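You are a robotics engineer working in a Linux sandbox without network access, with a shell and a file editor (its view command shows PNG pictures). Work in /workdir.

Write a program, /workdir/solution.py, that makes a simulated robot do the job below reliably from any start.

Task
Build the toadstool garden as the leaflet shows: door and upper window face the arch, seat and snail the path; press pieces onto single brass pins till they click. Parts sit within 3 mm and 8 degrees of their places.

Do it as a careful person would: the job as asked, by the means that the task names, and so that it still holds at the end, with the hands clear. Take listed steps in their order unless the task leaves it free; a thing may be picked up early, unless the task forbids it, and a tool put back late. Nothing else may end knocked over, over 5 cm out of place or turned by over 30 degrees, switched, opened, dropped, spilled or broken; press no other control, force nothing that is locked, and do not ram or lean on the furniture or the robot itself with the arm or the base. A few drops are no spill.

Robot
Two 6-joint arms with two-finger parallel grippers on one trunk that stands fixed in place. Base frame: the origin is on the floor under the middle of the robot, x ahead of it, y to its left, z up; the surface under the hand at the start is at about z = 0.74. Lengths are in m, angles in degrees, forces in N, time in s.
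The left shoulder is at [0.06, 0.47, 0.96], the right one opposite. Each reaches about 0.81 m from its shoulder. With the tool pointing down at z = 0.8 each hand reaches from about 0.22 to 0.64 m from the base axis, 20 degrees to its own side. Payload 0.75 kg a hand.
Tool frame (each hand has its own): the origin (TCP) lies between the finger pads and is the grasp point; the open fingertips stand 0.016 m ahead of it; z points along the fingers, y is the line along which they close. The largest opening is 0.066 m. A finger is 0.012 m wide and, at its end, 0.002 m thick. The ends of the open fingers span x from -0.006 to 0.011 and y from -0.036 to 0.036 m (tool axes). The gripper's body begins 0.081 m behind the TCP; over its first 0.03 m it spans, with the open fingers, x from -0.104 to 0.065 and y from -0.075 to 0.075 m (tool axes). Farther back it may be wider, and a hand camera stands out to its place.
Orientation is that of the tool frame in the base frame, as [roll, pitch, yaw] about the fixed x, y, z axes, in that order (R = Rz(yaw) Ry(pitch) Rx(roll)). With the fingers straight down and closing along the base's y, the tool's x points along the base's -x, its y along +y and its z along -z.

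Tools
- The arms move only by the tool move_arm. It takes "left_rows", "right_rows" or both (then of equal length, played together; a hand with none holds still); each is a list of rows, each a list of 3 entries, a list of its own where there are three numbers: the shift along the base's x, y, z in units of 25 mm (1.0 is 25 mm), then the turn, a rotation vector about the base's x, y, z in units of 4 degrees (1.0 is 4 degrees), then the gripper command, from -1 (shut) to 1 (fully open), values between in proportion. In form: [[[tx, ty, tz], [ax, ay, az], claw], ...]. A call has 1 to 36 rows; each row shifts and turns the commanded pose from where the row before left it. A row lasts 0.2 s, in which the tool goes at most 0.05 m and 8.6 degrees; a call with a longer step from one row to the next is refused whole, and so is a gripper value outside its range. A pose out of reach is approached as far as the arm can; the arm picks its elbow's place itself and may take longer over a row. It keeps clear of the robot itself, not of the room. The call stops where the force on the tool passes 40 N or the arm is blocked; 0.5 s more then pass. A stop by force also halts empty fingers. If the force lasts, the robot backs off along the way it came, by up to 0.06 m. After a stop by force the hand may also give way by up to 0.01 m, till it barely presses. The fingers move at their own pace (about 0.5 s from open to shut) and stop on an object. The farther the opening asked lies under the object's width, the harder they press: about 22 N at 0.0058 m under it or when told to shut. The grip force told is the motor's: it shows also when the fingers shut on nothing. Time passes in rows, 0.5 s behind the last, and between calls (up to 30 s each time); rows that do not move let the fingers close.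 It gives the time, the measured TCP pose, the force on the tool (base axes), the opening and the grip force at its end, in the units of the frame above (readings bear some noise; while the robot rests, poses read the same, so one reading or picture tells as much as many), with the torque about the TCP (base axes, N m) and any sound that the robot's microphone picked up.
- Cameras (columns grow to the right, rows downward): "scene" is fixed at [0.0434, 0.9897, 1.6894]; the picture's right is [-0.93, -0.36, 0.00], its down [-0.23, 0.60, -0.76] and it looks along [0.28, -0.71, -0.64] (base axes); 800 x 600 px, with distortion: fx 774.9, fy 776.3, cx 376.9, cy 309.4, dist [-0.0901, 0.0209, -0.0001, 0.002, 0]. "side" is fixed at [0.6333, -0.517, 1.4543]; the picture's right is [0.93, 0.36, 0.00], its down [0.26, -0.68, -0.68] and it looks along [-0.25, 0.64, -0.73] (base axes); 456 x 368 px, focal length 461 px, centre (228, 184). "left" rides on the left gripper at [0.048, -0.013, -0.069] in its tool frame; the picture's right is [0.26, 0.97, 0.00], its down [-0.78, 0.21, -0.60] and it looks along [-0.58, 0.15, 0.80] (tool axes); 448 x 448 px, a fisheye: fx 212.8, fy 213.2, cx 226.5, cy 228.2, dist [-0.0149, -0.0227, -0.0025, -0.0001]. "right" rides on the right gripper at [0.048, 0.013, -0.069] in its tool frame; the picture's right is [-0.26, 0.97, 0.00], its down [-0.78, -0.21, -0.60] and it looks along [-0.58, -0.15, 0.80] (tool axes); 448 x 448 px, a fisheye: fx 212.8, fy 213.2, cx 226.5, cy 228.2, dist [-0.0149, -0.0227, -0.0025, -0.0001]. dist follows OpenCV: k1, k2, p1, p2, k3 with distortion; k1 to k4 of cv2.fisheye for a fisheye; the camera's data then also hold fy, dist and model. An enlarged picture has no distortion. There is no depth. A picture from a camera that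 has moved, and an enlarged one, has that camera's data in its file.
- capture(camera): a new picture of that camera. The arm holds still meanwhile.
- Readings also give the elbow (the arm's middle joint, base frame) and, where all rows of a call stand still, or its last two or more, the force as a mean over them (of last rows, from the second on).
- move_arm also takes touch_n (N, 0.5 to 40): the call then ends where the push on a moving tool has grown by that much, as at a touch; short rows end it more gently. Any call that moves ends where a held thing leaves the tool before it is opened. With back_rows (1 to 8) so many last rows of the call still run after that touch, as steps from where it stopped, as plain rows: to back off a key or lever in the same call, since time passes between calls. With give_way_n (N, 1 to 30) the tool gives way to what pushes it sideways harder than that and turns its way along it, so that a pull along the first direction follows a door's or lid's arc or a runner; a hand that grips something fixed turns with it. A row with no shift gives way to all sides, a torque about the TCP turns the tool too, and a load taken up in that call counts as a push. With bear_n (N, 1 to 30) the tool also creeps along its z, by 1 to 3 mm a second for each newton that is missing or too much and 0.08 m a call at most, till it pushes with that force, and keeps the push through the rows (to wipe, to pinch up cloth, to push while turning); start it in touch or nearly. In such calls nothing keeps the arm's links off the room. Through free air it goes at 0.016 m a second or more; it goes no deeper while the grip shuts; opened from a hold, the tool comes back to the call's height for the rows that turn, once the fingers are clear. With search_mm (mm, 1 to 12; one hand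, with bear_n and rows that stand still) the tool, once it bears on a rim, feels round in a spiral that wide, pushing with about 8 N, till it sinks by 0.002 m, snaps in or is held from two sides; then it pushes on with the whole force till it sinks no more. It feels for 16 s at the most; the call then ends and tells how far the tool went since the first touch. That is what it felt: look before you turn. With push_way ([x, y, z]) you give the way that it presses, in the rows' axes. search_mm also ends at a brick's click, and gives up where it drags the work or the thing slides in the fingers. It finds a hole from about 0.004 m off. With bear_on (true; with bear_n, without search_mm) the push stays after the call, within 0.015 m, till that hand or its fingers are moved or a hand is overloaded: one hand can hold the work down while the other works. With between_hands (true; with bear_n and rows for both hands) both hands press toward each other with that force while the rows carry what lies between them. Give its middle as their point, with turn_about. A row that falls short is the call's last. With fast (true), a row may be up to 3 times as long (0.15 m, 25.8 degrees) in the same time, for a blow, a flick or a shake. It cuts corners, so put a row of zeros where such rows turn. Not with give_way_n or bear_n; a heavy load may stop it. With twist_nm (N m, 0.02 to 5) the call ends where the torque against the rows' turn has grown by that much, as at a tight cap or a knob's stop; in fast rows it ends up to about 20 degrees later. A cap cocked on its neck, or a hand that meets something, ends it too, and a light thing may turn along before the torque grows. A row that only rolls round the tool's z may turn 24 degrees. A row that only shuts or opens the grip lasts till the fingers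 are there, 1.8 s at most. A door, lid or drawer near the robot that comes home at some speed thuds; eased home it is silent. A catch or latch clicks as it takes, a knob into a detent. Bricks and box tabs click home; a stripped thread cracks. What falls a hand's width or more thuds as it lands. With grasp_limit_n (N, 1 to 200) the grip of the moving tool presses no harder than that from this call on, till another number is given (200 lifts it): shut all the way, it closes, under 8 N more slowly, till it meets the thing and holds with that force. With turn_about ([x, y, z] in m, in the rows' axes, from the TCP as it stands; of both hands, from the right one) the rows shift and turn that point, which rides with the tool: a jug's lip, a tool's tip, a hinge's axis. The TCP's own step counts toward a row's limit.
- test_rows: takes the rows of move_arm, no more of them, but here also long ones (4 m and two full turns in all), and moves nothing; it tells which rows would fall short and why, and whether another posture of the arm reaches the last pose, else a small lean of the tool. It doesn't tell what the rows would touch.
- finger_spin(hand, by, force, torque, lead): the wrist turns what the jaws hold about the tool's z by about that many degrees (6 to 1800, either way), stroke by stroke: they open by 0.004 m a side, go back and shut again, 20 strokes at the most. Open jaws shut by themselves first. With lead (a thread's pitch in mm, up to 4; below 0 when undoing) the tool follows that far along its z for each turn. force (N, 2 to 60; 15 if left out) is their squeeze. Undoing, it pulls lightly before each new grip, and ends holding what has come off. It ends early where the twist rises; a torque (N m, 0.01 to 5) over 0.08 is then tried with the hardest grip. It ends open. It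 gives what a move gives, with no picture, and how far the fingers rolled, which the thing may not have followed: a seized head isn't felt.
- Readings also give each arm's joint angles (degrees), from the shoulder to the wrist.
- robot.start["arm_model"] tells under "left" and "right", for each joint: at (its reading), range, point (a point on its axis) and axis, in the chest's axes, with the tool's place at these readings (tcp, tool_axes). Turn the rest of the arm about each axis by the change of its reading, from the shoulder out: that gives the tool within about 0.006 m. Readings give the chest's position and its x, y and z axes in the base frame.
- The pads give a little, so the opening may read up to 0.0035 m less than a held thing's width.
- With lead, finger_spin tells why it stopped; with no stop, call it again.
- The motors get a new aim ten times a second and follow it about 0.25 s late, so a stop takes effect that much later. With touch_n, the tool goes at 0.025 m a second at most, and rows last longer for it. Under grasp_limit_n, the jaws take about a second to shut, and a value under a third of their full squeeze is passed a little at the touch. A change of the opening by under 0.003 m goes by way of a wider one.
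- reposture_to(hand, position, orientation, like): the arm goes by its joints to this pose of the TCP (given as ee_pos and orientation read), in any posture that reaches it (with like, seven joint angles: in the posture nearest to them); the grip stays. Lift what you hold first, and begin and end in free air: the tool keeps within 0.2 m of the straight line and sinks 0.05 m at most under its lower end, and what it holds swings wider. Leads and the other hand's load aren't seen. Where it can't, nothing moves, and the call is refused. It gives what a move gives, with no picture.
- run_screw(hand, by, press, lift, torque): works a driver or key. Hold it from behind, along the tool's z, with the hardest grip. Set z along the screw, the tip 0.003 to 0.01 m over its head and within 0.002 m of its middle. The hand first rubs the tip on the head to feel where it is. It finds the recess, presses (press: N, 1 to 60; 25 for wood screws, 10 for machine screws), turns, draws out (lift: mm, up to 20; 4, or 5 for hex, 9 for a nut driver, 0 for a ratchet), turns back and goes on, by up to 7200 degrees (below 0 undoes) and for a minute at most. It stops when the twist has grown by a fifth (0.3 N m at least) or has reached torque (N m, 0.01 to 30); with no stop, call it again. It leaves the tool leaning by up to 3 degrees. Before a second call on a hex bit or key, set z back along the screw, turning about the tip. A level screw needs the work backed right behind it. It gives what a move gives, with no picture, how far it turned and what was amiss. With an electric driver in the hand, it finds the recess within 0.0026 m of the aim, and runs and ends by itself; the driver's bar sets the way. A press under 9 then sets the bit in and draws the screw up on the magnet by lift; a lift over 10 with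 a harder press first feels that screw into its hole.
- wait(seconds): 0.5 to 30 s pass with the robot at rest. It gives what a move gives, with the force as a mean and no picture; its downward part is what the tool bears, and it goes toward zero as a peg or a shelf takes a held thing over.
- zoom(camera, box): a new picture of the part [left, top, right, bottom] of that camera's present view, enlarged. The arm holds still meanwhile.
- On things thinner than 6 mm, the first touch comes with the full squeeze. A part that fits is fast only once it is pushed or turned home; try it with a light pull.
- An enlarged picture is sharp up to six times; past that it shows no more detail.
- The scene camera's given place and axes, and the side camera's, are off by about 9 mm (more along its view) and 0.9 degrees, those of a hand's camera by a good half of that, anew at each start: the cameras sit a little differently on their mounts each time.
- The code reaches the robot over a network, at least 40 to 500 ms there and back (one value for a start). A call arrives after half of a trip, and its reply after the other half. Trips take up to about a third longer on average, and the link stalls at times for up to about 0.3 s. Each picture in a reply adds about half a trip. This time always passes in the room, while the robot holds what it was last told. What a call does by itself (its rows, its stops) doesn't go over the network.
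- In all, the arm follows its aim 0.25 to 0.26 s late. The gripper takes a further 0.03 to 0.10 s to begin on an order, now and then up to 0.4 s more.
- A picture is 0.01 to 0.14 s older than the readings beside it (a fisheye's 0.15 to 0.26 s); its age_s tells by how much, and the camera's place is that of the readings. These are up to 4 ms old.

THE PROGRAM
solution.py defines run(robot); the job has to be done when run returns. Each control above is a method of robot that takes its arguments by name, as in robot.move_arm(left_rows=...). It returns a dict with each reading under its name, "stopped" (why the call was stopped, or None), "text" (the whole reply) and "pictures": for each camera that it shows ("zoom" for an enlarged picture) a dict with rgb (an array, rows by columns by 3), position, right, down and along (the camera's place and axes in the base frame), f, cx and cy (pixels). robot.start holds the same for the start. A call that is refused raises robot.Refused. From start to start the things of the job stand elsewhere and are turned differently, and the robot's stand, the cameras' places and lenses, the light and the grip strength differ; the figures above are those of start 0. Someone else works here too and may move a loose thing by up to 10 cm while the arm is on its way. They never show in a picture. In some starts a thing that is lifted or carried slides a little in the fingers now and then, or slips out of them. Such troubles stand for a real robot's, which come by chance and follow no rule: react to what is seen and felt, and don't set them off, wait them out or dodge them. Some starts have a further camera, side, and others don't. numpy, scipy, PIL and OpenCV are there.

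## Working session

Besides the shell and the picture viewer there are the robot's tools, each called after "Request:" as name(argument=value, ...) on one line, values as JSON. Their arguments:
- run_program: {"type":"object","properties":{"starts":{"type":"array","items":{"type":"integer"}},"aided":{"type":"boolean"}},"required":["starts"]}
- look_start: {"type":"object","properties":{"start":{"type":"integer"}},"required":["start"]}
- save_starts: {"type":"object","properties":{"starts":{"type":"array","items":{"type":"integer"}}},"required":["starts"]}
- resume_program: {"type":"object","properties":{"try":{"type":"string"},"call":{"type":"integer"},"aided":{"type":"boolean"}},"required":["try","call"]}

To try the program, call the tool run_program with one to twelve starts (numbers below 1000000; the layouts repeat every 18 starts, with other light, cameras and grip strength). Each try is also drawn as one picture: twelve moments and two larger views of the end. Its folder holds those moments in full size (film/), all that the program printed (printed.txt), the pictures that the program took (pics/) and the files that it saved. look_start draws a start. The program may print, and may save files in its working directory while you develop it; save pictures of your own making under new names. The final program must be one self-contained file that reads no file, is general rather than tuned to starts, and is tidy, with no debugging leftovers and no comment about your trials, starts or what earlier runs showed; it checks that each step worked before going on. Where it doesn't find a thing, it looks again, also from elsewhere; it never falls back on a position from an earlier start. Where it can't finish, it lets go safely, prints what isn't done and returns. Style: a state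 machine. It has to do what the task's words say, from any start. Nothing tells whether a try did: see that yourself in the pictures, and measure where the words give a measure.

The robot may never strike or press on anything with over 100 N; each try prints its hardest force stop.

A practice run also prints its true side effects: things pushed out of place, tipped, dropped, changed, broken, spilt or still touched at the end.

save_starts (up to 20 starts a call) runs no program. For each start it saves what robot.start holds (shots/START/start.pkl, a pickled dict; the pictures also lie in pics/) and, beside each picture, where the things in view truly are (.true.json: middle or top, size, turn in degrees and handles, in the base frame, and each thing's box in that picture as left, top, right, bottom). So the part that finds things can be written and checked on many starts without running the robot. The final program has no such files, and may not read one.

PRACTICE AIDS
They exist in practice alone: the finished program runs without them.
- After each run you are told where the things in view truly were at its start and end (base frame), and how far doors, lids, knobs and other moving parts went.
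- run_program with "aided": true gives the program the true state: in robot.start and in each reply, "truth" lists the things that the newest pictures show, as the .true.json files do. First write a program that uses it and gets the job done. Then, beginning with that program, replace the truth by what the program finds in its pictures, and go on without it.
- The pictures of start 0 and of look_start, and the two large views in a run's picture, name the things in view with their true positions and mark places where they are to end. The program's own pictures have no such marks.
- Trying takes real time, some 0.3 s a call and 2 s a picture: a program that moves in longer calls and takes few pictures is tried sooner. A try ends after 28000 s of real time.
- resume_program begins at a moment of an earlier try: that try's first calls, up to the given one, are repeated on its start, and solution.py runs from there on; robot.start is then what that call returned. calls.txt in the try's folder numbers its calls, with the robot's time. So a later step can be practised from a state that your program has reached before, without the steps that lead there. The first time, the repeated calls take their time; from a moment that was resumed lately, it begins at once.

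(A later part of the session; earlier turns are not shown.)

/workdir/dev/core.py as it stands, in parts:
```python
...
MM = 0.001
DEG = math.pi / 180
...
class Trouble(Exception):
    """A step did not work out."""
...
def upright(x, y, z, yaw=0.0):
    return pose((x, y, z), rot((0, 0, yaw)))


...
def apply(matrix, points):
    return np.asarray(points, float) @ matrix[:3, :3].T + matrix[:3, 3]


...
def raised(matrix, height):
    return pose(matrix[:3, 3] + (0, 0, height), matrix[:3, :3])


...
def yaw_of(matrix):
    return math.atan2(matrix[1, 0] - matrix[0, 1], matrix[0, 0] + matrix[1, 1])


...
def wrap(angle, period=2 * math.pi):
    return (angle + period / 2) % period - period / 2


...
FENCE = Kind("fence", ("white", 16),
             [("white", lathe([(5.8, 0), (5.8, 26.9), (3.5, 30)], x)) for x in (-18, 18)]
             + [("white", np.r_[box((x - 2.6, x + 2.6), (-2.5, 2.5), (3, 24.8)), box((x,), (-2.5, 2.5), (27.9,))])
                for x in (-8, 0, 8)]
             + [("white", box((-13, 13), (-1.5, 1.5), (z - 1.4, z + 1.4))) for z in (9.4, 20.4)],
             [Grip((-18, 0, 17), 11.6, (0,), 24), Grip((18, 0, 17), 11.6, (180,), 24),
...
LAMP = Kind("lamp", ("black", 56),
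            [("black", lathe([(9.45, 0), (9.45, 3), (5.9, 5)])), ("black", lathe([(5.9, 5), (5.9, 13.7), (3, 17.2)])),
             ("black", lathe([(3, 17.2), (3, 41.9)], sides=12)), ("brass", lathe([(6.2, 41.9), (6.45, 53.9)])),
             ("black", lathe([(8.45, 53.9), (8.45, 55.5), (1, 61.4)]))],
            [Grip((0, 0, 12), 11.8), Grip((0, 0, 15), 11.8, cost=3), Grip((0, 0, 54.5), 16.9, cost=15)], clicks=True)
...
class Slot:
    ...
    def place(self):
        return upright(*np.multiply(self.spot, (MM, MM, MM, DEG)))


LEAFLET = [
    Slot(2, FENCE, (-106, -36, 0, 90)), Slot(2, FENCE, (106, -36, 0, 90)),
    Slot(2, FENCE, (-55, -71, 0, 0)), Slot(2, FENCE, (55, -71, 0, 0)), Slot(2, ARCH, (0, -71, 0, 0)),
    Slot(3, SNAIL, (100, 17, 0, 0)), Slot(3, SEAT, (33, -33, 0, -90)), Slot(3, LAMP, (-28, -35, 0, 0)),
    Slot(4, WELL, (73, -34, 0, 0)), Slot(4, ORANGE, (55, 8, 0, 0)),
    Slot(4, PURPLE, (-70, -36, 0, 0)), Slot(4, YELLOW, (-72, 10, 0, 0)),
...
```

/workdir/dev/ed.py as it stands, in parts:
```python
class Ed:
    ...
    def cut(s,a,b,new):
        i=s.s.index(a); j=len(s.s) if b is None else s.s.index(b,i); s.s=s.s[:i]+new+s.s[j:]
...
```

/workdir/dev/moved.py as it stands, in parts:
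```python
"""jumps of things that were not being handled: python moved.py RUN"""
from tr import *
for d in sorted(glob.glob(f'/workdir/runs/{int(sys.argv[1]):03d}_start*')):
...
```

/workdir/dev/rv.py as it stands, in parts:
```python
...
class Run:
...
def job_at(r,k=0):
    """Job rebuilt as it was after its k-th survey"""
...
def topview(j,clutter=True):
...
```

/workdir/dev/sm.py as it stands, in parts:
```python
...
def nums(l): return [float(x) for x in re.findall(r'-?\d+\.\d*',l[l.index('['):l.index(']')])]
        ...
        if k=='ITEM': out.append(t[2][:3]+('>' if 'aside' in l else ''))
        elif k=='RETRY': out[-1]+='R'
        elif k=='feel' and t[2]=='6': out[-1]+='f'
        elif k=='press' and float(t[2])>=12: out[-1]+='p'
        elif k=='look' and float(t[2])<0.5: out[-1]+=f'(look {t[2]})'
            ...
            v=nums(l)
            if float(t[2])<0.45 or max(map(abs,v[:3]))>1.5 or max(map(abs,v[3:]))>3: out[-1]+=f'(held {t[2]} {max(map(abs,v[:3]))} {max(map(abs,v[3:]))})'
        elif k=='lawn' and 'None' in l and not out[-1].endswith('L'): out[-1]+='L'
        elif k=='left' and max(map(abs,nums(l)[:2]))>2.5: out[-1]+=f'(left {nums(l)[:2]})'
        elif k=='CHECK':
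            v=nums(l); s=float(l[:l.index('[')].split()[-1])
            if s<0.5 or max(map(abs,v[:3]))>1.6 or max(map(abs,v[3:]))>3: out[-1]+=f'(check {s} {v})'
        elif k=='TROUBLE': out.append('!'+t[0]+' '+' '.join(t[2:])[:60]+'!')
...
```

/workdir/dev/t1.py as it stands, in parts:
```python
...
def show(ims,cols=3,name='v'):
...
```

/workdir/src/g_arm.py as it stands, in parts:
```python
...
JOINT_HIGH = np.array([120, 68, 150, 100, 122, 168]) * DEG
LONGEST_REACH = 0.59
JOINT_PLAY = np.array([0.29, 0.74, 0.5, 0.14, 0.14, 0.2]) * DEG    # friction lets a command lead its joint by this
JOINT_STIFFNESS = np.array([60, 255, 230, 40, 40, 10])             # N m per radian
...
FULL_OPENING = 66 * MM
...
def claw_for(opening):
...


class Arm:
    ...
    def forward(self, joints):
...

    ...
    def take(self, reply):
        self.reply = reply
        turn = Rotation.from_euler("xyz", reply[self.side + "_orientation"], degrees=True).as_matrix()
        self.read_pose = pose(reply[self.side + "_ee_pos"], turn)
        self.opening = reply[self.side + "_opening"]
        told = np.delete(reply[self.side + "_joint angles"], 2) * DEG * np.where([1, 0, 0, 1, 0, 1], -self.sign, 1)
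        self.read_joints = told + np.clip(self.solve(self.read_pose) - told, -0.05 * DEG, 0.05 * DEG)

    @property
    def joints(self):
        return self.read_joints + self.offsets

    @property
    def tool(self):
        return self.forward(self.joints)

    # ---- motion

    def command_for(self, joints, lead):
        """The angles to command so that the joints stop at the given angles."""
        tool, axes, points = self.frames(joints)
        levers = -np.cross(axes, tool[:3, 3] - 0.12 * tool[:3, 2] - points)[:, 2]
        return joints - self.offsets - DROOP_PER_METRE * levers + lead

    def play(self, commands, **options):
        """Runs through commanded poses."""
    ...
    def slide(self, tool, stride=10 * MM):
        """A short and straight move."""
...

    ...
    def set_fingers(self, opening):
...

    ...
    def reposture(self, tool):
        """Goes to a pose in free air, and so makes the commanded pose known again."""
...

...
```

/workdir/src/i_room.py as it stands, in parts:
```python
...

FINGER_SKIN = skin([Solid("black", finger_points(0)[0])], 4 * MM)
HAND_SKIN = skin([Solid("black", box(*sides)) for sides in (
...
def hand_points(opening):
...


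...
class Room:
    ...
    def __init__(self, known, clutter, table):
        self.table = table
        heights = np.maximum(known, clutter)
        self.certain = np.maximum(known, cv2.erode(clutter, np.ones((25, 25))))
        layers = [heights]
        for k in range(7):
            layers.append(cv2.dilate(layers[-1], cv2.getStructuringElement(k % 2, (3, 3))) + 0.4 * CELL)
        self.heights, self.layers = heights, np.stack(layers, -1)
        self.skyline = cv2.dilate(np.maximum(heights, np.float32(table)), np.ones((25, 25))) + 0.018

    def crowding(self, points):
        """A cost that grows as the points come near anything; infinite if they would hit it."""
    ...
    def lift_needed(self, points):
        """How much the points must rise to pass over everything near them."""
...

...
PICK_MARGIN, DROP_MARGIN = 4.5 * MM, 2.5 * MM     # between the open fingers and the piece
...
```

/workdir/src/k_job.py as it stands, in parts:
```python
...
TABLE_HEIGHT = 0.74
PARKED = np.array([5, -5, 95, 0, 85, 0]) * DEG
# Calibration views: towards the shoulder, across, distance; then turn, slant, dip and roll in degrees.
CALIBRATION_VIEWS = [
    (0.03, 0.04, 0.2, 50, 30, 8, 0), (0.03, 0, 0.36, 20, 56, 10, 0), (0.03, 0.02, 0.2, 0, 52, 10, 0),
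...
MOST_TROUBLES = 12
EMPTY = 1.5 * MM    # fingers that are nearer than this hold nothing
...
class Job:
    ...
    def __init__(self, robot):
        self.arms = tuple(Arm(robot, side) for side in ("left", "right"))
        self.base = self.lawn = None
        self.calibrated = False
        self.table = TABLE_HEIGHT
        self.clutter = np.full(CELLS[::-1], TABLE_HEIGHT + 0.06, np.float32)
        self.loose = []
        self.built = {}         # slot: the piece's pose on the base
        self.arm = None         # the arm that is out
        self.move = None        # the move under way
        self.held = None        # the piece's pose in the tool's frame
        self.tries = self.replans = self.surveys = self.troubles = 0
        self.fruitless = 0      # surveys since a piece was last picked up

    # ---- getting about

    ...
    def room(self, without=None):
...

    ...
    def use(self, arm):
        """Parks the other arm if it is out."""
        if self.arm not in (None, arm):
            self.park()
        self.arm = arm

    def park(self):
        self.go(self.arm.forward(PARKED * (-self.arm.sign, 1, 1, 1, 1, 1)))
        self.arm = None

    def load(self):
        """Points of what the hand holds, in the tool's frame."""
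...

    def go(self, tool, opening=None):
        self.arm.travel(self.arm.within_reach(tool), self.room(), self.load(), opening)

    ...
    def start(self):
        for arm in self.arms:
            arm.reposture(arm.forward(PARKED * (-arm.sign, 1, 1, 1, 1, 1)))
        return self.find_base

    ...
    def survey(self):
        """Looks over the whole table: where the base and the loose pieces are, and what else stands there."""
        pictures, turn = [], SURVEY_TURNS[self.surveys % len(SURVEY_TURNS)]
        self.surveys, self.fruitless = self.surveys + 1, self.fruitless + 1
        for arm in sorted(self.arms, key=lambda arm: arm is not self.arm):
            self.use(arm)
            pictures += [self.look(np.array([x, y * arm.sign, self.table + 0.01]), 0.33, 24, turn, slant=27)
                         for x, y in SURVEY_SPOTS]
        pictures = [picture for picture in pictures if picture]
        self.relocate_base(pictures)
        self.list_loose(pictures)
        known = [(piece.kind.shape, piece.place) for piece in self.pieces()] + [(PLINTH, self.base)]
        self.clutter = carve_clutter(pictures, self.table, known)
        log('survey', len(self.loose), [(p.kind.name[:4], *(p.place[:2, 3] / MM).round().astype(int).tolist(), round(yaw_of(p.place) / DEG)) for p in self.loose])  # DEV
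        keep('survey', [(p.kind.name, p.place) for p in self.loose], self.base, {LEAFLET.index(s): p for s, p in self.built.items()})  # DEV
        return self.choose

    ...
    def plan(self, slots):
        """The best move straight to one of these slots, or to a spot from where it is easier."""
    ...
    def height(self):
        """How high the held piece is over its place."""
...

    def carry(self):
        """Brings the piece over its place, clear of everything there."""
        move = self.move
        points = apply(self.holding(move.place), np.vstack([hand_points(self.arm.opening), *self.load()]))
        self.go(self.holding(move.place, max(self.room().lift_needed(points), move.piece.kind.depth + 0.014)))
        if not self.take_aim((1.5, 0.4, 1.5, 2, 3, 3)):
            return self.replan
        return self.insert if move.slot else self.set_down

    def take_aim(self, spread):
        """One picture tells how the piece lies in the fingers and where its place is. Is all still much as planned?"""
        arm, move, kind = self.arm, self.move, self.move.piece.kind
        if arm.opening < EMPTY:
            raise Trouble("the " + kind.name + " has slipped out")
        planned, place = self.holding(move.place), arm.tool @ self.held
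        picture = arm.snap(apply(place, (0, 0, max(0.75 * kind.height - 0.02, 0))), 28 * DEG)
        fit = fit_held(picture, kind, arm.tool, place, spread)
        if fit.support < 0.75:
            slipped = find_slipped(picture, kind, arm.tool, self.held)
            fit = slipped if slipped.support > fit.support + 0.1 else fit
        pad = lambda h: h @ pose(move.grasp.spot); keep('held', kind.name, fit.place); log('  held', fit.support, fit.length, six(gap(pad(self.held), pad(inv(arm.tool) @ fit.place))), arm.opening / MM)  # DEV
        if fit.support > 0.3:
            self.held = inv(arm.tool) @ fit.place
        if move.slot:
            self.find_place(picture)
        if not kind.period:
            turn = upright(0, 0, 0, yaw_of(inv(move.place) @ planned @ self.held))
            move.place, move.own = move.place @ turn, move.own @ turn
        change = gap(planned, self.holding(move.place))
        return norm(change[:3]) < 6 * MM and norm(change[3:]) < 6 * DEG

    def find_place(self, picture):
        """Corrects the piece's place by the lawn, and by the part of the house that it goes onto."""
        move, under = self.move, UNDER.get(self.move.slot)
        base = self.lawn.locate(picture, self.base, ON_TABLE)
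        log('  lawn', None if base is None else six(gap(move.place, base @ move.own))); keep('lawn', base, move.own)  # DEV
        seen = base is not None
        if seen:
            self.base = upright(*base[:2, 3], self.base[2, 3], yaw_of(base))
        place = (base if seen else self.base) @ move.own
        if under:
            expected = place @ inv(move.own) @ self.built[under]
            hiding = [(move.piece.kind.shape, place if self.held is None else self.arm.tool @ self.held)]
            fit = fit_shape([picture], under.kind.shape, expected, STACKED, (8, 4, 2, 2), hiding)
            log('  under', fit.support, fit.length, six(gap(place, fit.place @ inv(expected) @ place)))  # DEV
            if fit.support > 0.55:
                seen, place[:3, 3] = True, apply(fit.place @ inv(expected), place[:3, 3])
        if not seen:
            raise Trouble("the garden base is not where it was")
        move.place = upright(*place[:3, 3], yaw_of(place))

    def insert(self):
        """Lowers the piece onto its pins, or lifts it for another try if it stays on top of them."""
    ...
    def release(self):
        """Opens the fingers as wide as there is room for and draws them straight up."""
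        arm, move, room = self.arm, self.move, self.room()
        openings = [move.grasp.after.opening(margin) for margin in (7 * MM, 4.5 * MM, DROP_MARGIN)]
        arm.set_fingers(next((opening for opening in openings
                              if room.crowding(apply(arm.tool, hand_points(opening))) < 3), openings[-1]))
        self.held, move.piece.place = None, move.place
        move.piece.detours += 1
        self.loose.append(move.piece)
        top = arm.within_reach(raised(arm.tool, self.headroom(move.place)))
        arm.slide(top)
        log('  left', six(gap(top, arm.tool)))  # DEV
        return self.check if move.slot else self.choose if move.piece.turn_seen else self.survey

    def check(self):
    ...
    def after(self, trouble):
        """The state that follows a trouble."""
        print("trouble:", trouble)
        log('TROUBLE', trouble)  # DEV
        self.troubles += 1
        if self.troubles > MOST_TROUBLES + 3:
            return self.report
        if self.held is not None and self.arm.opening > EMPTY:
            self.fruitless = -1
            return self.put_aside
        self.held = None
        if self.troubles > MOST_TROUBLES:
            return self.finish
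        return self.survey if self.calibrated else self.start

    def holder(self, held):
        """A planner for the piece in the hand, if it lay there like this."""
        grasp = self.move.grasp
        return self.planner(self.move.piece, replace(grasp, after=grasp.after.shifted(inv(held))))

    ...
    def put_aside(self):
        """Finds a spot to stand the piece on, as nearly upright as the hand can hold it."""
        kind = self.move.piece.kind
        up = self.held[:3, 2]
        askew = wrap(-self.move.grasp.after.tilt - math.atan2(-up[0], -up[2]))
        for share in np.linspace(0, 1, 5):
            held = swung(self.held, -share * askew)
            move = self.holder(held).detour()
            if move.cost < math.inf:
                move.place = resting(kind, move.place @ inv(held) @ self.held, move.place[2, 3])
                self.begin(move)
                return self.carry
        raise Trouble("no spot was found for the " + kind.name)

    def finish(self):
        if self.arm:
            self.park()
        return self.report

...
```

```bash
cd /workdir && python - <<'EOF'
import sys; sys.path.insert(0,'dev')
from ed import Ed
with Ed('src/k_job.py') as e:
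    e("askew = wrap(-self.move.grasp.after.tilt - math.atan2(-up[0], -up[2]))","askew = math.atan2(-up[0], -up[2]) - self.move.grasp.after.tilt")
    e("        self.fruitless = 0      # surveys since a piece was last picked up\n","        self.fruitless = 0      # surveys since a piece was last picked up\n        self.stale = True       # things may have changed since the last survey\n")
    e("        self.surveys, self.fruitless = self.surveys + 1, self.fruitless + 1\n","        self.surveys, self.fruitless, self.stale = self.surveys + 1, self.fruitless + 1, False\n")
    e("        return self.check if move.slot else self.choose if move.piece.turn_seen else self.survey\n","""        if move.slot:
            return self.check
        return self.survey if self.stale or not move.piece.turn_seen else self.choose
""")
    e("""        arm.set_fingers(next((opening for opening in openings
                              if room.crowding(apply(arm.tool, hand_points(opening))) < 3), openings[-1]))
        self.held, move.piece.place = None, move.place
        move.piece.detours += 1
        self.loose.append(move.piece)
""","""        self.held, move.piece.place = None, move.place
        move.piece.detours += 1
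        self.loose.append(move.piece)
        arm.set_fingers(next((opening for opening in openings
                              if room.crowding(apply(arm.tool, hand_points(opening))) < 3), openings[-1]))
""")
    e("""        if not seen:
            raise Trouble("the garden base is not where it was")
        move.place = upright(*place[:3, 3], yaw_of(place))
""","""        if seen:
            move.place = upright(*place[:3, 3], yaw_of(place))
        return seen
""")
    e("""        if move.slot:
            self.find_place(picture)
        if not kind.period:""","""        if move.slot and not (self.find_place(picture) and fit.support > 0.3) and self.height() > kind.depth:
            raise Trouble("the " + kind.name + " or its place cannot be made out")
        if not kind.period:""")
    e('''that it goes onto."""
        move, under''','''that it goes onto, if they show."""
        move, under''')
    e.cut("        if self.troubles > MOST_TROUBLES + 3:","    def holder(",'''        self.stale = True
        if self.troubles > MOST_TROUBLES + 6 or self.arm is None:
            return self.report
        if self.held is not None and self.arm.opening > EMPTY and self.troubles < MOST_TROUBLES + 3:
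            return self.put_aside
        return self.let_go

    def let_go(self):
        """Opens shut fingers, after lowering what they hold as far as it safely goes."""
        arm, points, self.held = self.arm, self.hand_and_load(), None
        if arm.claw == claw_for(0) and arm.opening > EMPTY:
            arm.slide(raised(arm.tool, min(self.room().lift_needed(apply(arm.tool, points)) - PASSING_HEIGHT, 0)))
            arm.set_fingers(min(arm.opening + 2 * PICK_MARGIN, FULL_OPENING))
        if self.troubles > MOST_TROUBLES:
            return self.finish
        return self.survey if self.calibrated else self.start

''')
    e('''    def go(self, tool, opening=None):''','''    def hand_and_load(self):
        return np.vstack([hand_points(self.arm.opening), *self.load()])

    def go(self, tool, opening=None):''')
    e("np.vstack([hand_points(self.arm.opening), *self.load()]))\n        self.go","self.hand_and_load())\n        self.go")
    e("""        for arm in self.arms:
            arm.reposture(arm.forward(PARKED * (-arm.sign, 1, 1, 1, 1, 1)))
""","""        for self.arm in self.arms:
            self.arm.reposture(self.arm.parked)
""")
    e("self.go(self.arm.forward(PARKED * (-self.arm.sign, 1, 1, 1, 1, 1)))","self.go(self.arm.parked)")
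    e("PARKED = np.array([5, -5, 95, 0, 85, 0]) * DEG\n","")
    e("""        self.arm = None         # the arm that is out
""","""        self.arm = self.arms[0]     # the arm that is out; the other is parked
""")
    e("""        if self.arm not in (None, arm):
            self.park()
        self.arm = arm

    def park(self):
        self.go(self.arm.parked)
        self.arm = None
""","""        if self.arm is not arm:
            self.go(self.arm.parked)
        self.arm = arm
""")
    e(" or self.arm is None:",":")
    e("""        if self.arm:
            self.park()
""","""        self.go(self.arm.parked)
""")
    e("""        for self.arm in self.arms:
            self.arm.reposture(self.arm.parked)
""","""        for arm in self.arms:
            arm.reposture(arm.parked)
""")
with Ed('src/g_arm.py') as e:
    e("LONGEST_REACH = 0.59\n","PARKED = np.array([5, -5, 95, 0, 85, 0]) * DEG\nLONGEST_REACH = 0.59\n")
    e("""    # ---- motion
""","""    @property
    def parked(self):
        return self.forward(PARKED * (-self.sign, 1, 1, 1, 1, 1))

    # ---- motion
""")
with Ed('src/i_room.py') as e:
    e("np.ones((25, 25))) + 0.018","np.ones((25, 25))) + PASSING_HEIGHT")
    e("FINGER_SKIN =","PASSING_HEIGHT = 18 * MM\nFINGER_SKIN =")
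with Ed('dev/sm.py') as e:
    e("        elif k=='RETRY'","        elif k=='REPLAN': out[-1]+='~'+('>' if 'aside' in l else '')\n        elif k=='under' and (float(t[2])<0.6 or max(map(abs,nums(l)[:3]))>1.6): out[-1]+=f'(under {t[2]} {nums(l)[:3]})'\n        elif k=='RETRY'")
    e("float(t[2])>=12","float(t[2])>=10")
    e("max(map(abs,v[:3]))>1.5 or max(map(abs,v[3:]))>3: out[-1]+=f'(held","max(map(abs,v[:3]))>2.5 or max(map(abs,v[3:]))>4: out[-1]+=f'(held")
    e("max(map(abs,v[:3]))>1.6 or max(map(abs,v[3:]))>3: out[-1]+=f'(check {s} {v})'","max(map(abs,v[:3]))>1.8 or max(map(abs,v[3:]))>3: out[-1]+=f'(check {s} {v})'.replace(', ',',')")
    e("nums(l)[:2]))>2.5","nums(l)[:2]))>4")
EOF
python dev/build.py dev; cd dev; python - <<'EOF'
from rv import *
ims=[]
for s,kind in ((36,LAMP),(38,FENCE)):
    r=Run(18,s); j=job_at(r,1); m=j.plan([x for x in LEAFLET if x not in j.built and x.kind is kind]); print(m.cost,m.grasp.spot,m.grasp.after.tilt/DEG,m.slot); ims.append(topview(j))
show([i[40:400,100:600] for i in ims],2)
EOF
```

```text
10.599903917121392 [0.   0.   0.01] 40.0 Slot(step=3, kind=<core.Kind object at 0x7fa2af8de650>, spot=(-28, -35, 0, 0))
5.777742992208545 [-0.02  0.    0.02] 29.999999999999996 None
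```

View /workdir/dev/v.png

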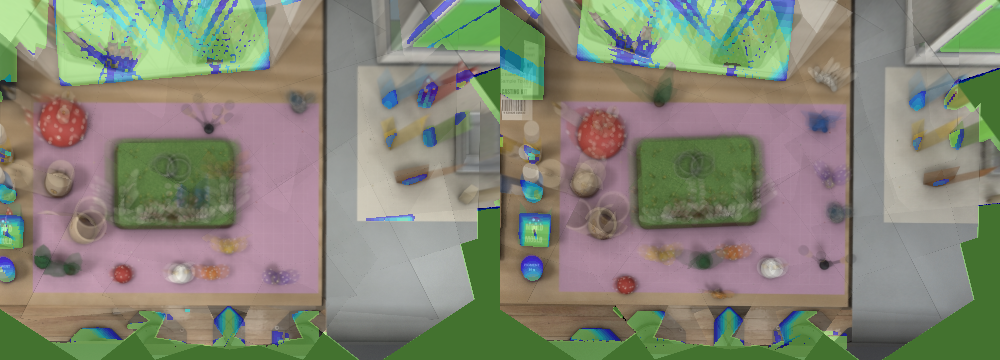

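```bash
cd /workdir && wc -l src/*.py solution.py && ls runs | tail -20
```

```text
    30 src/a_head.py
    63 src/b_geometry.py
    63 src/c_shapes.py
   173 src/d_kit.py
   207 src/e_vision.py
   112 src/f_lawn.py
   327 src/g_arm.py
   154 src/h_find.py
   250 src/i_room.py
   507 src/k_job.py
  1920 solution.py
  3806 total
011_start7
012_start14
013_start14
014_start14
015_start24
015_start25
015_start32
016_start32
017_start24
017_start25
017_start26
017_start32
018_start36
018_start37
018_start38
018_start39
018_start40
018_start41
018_start42
018_start43
```

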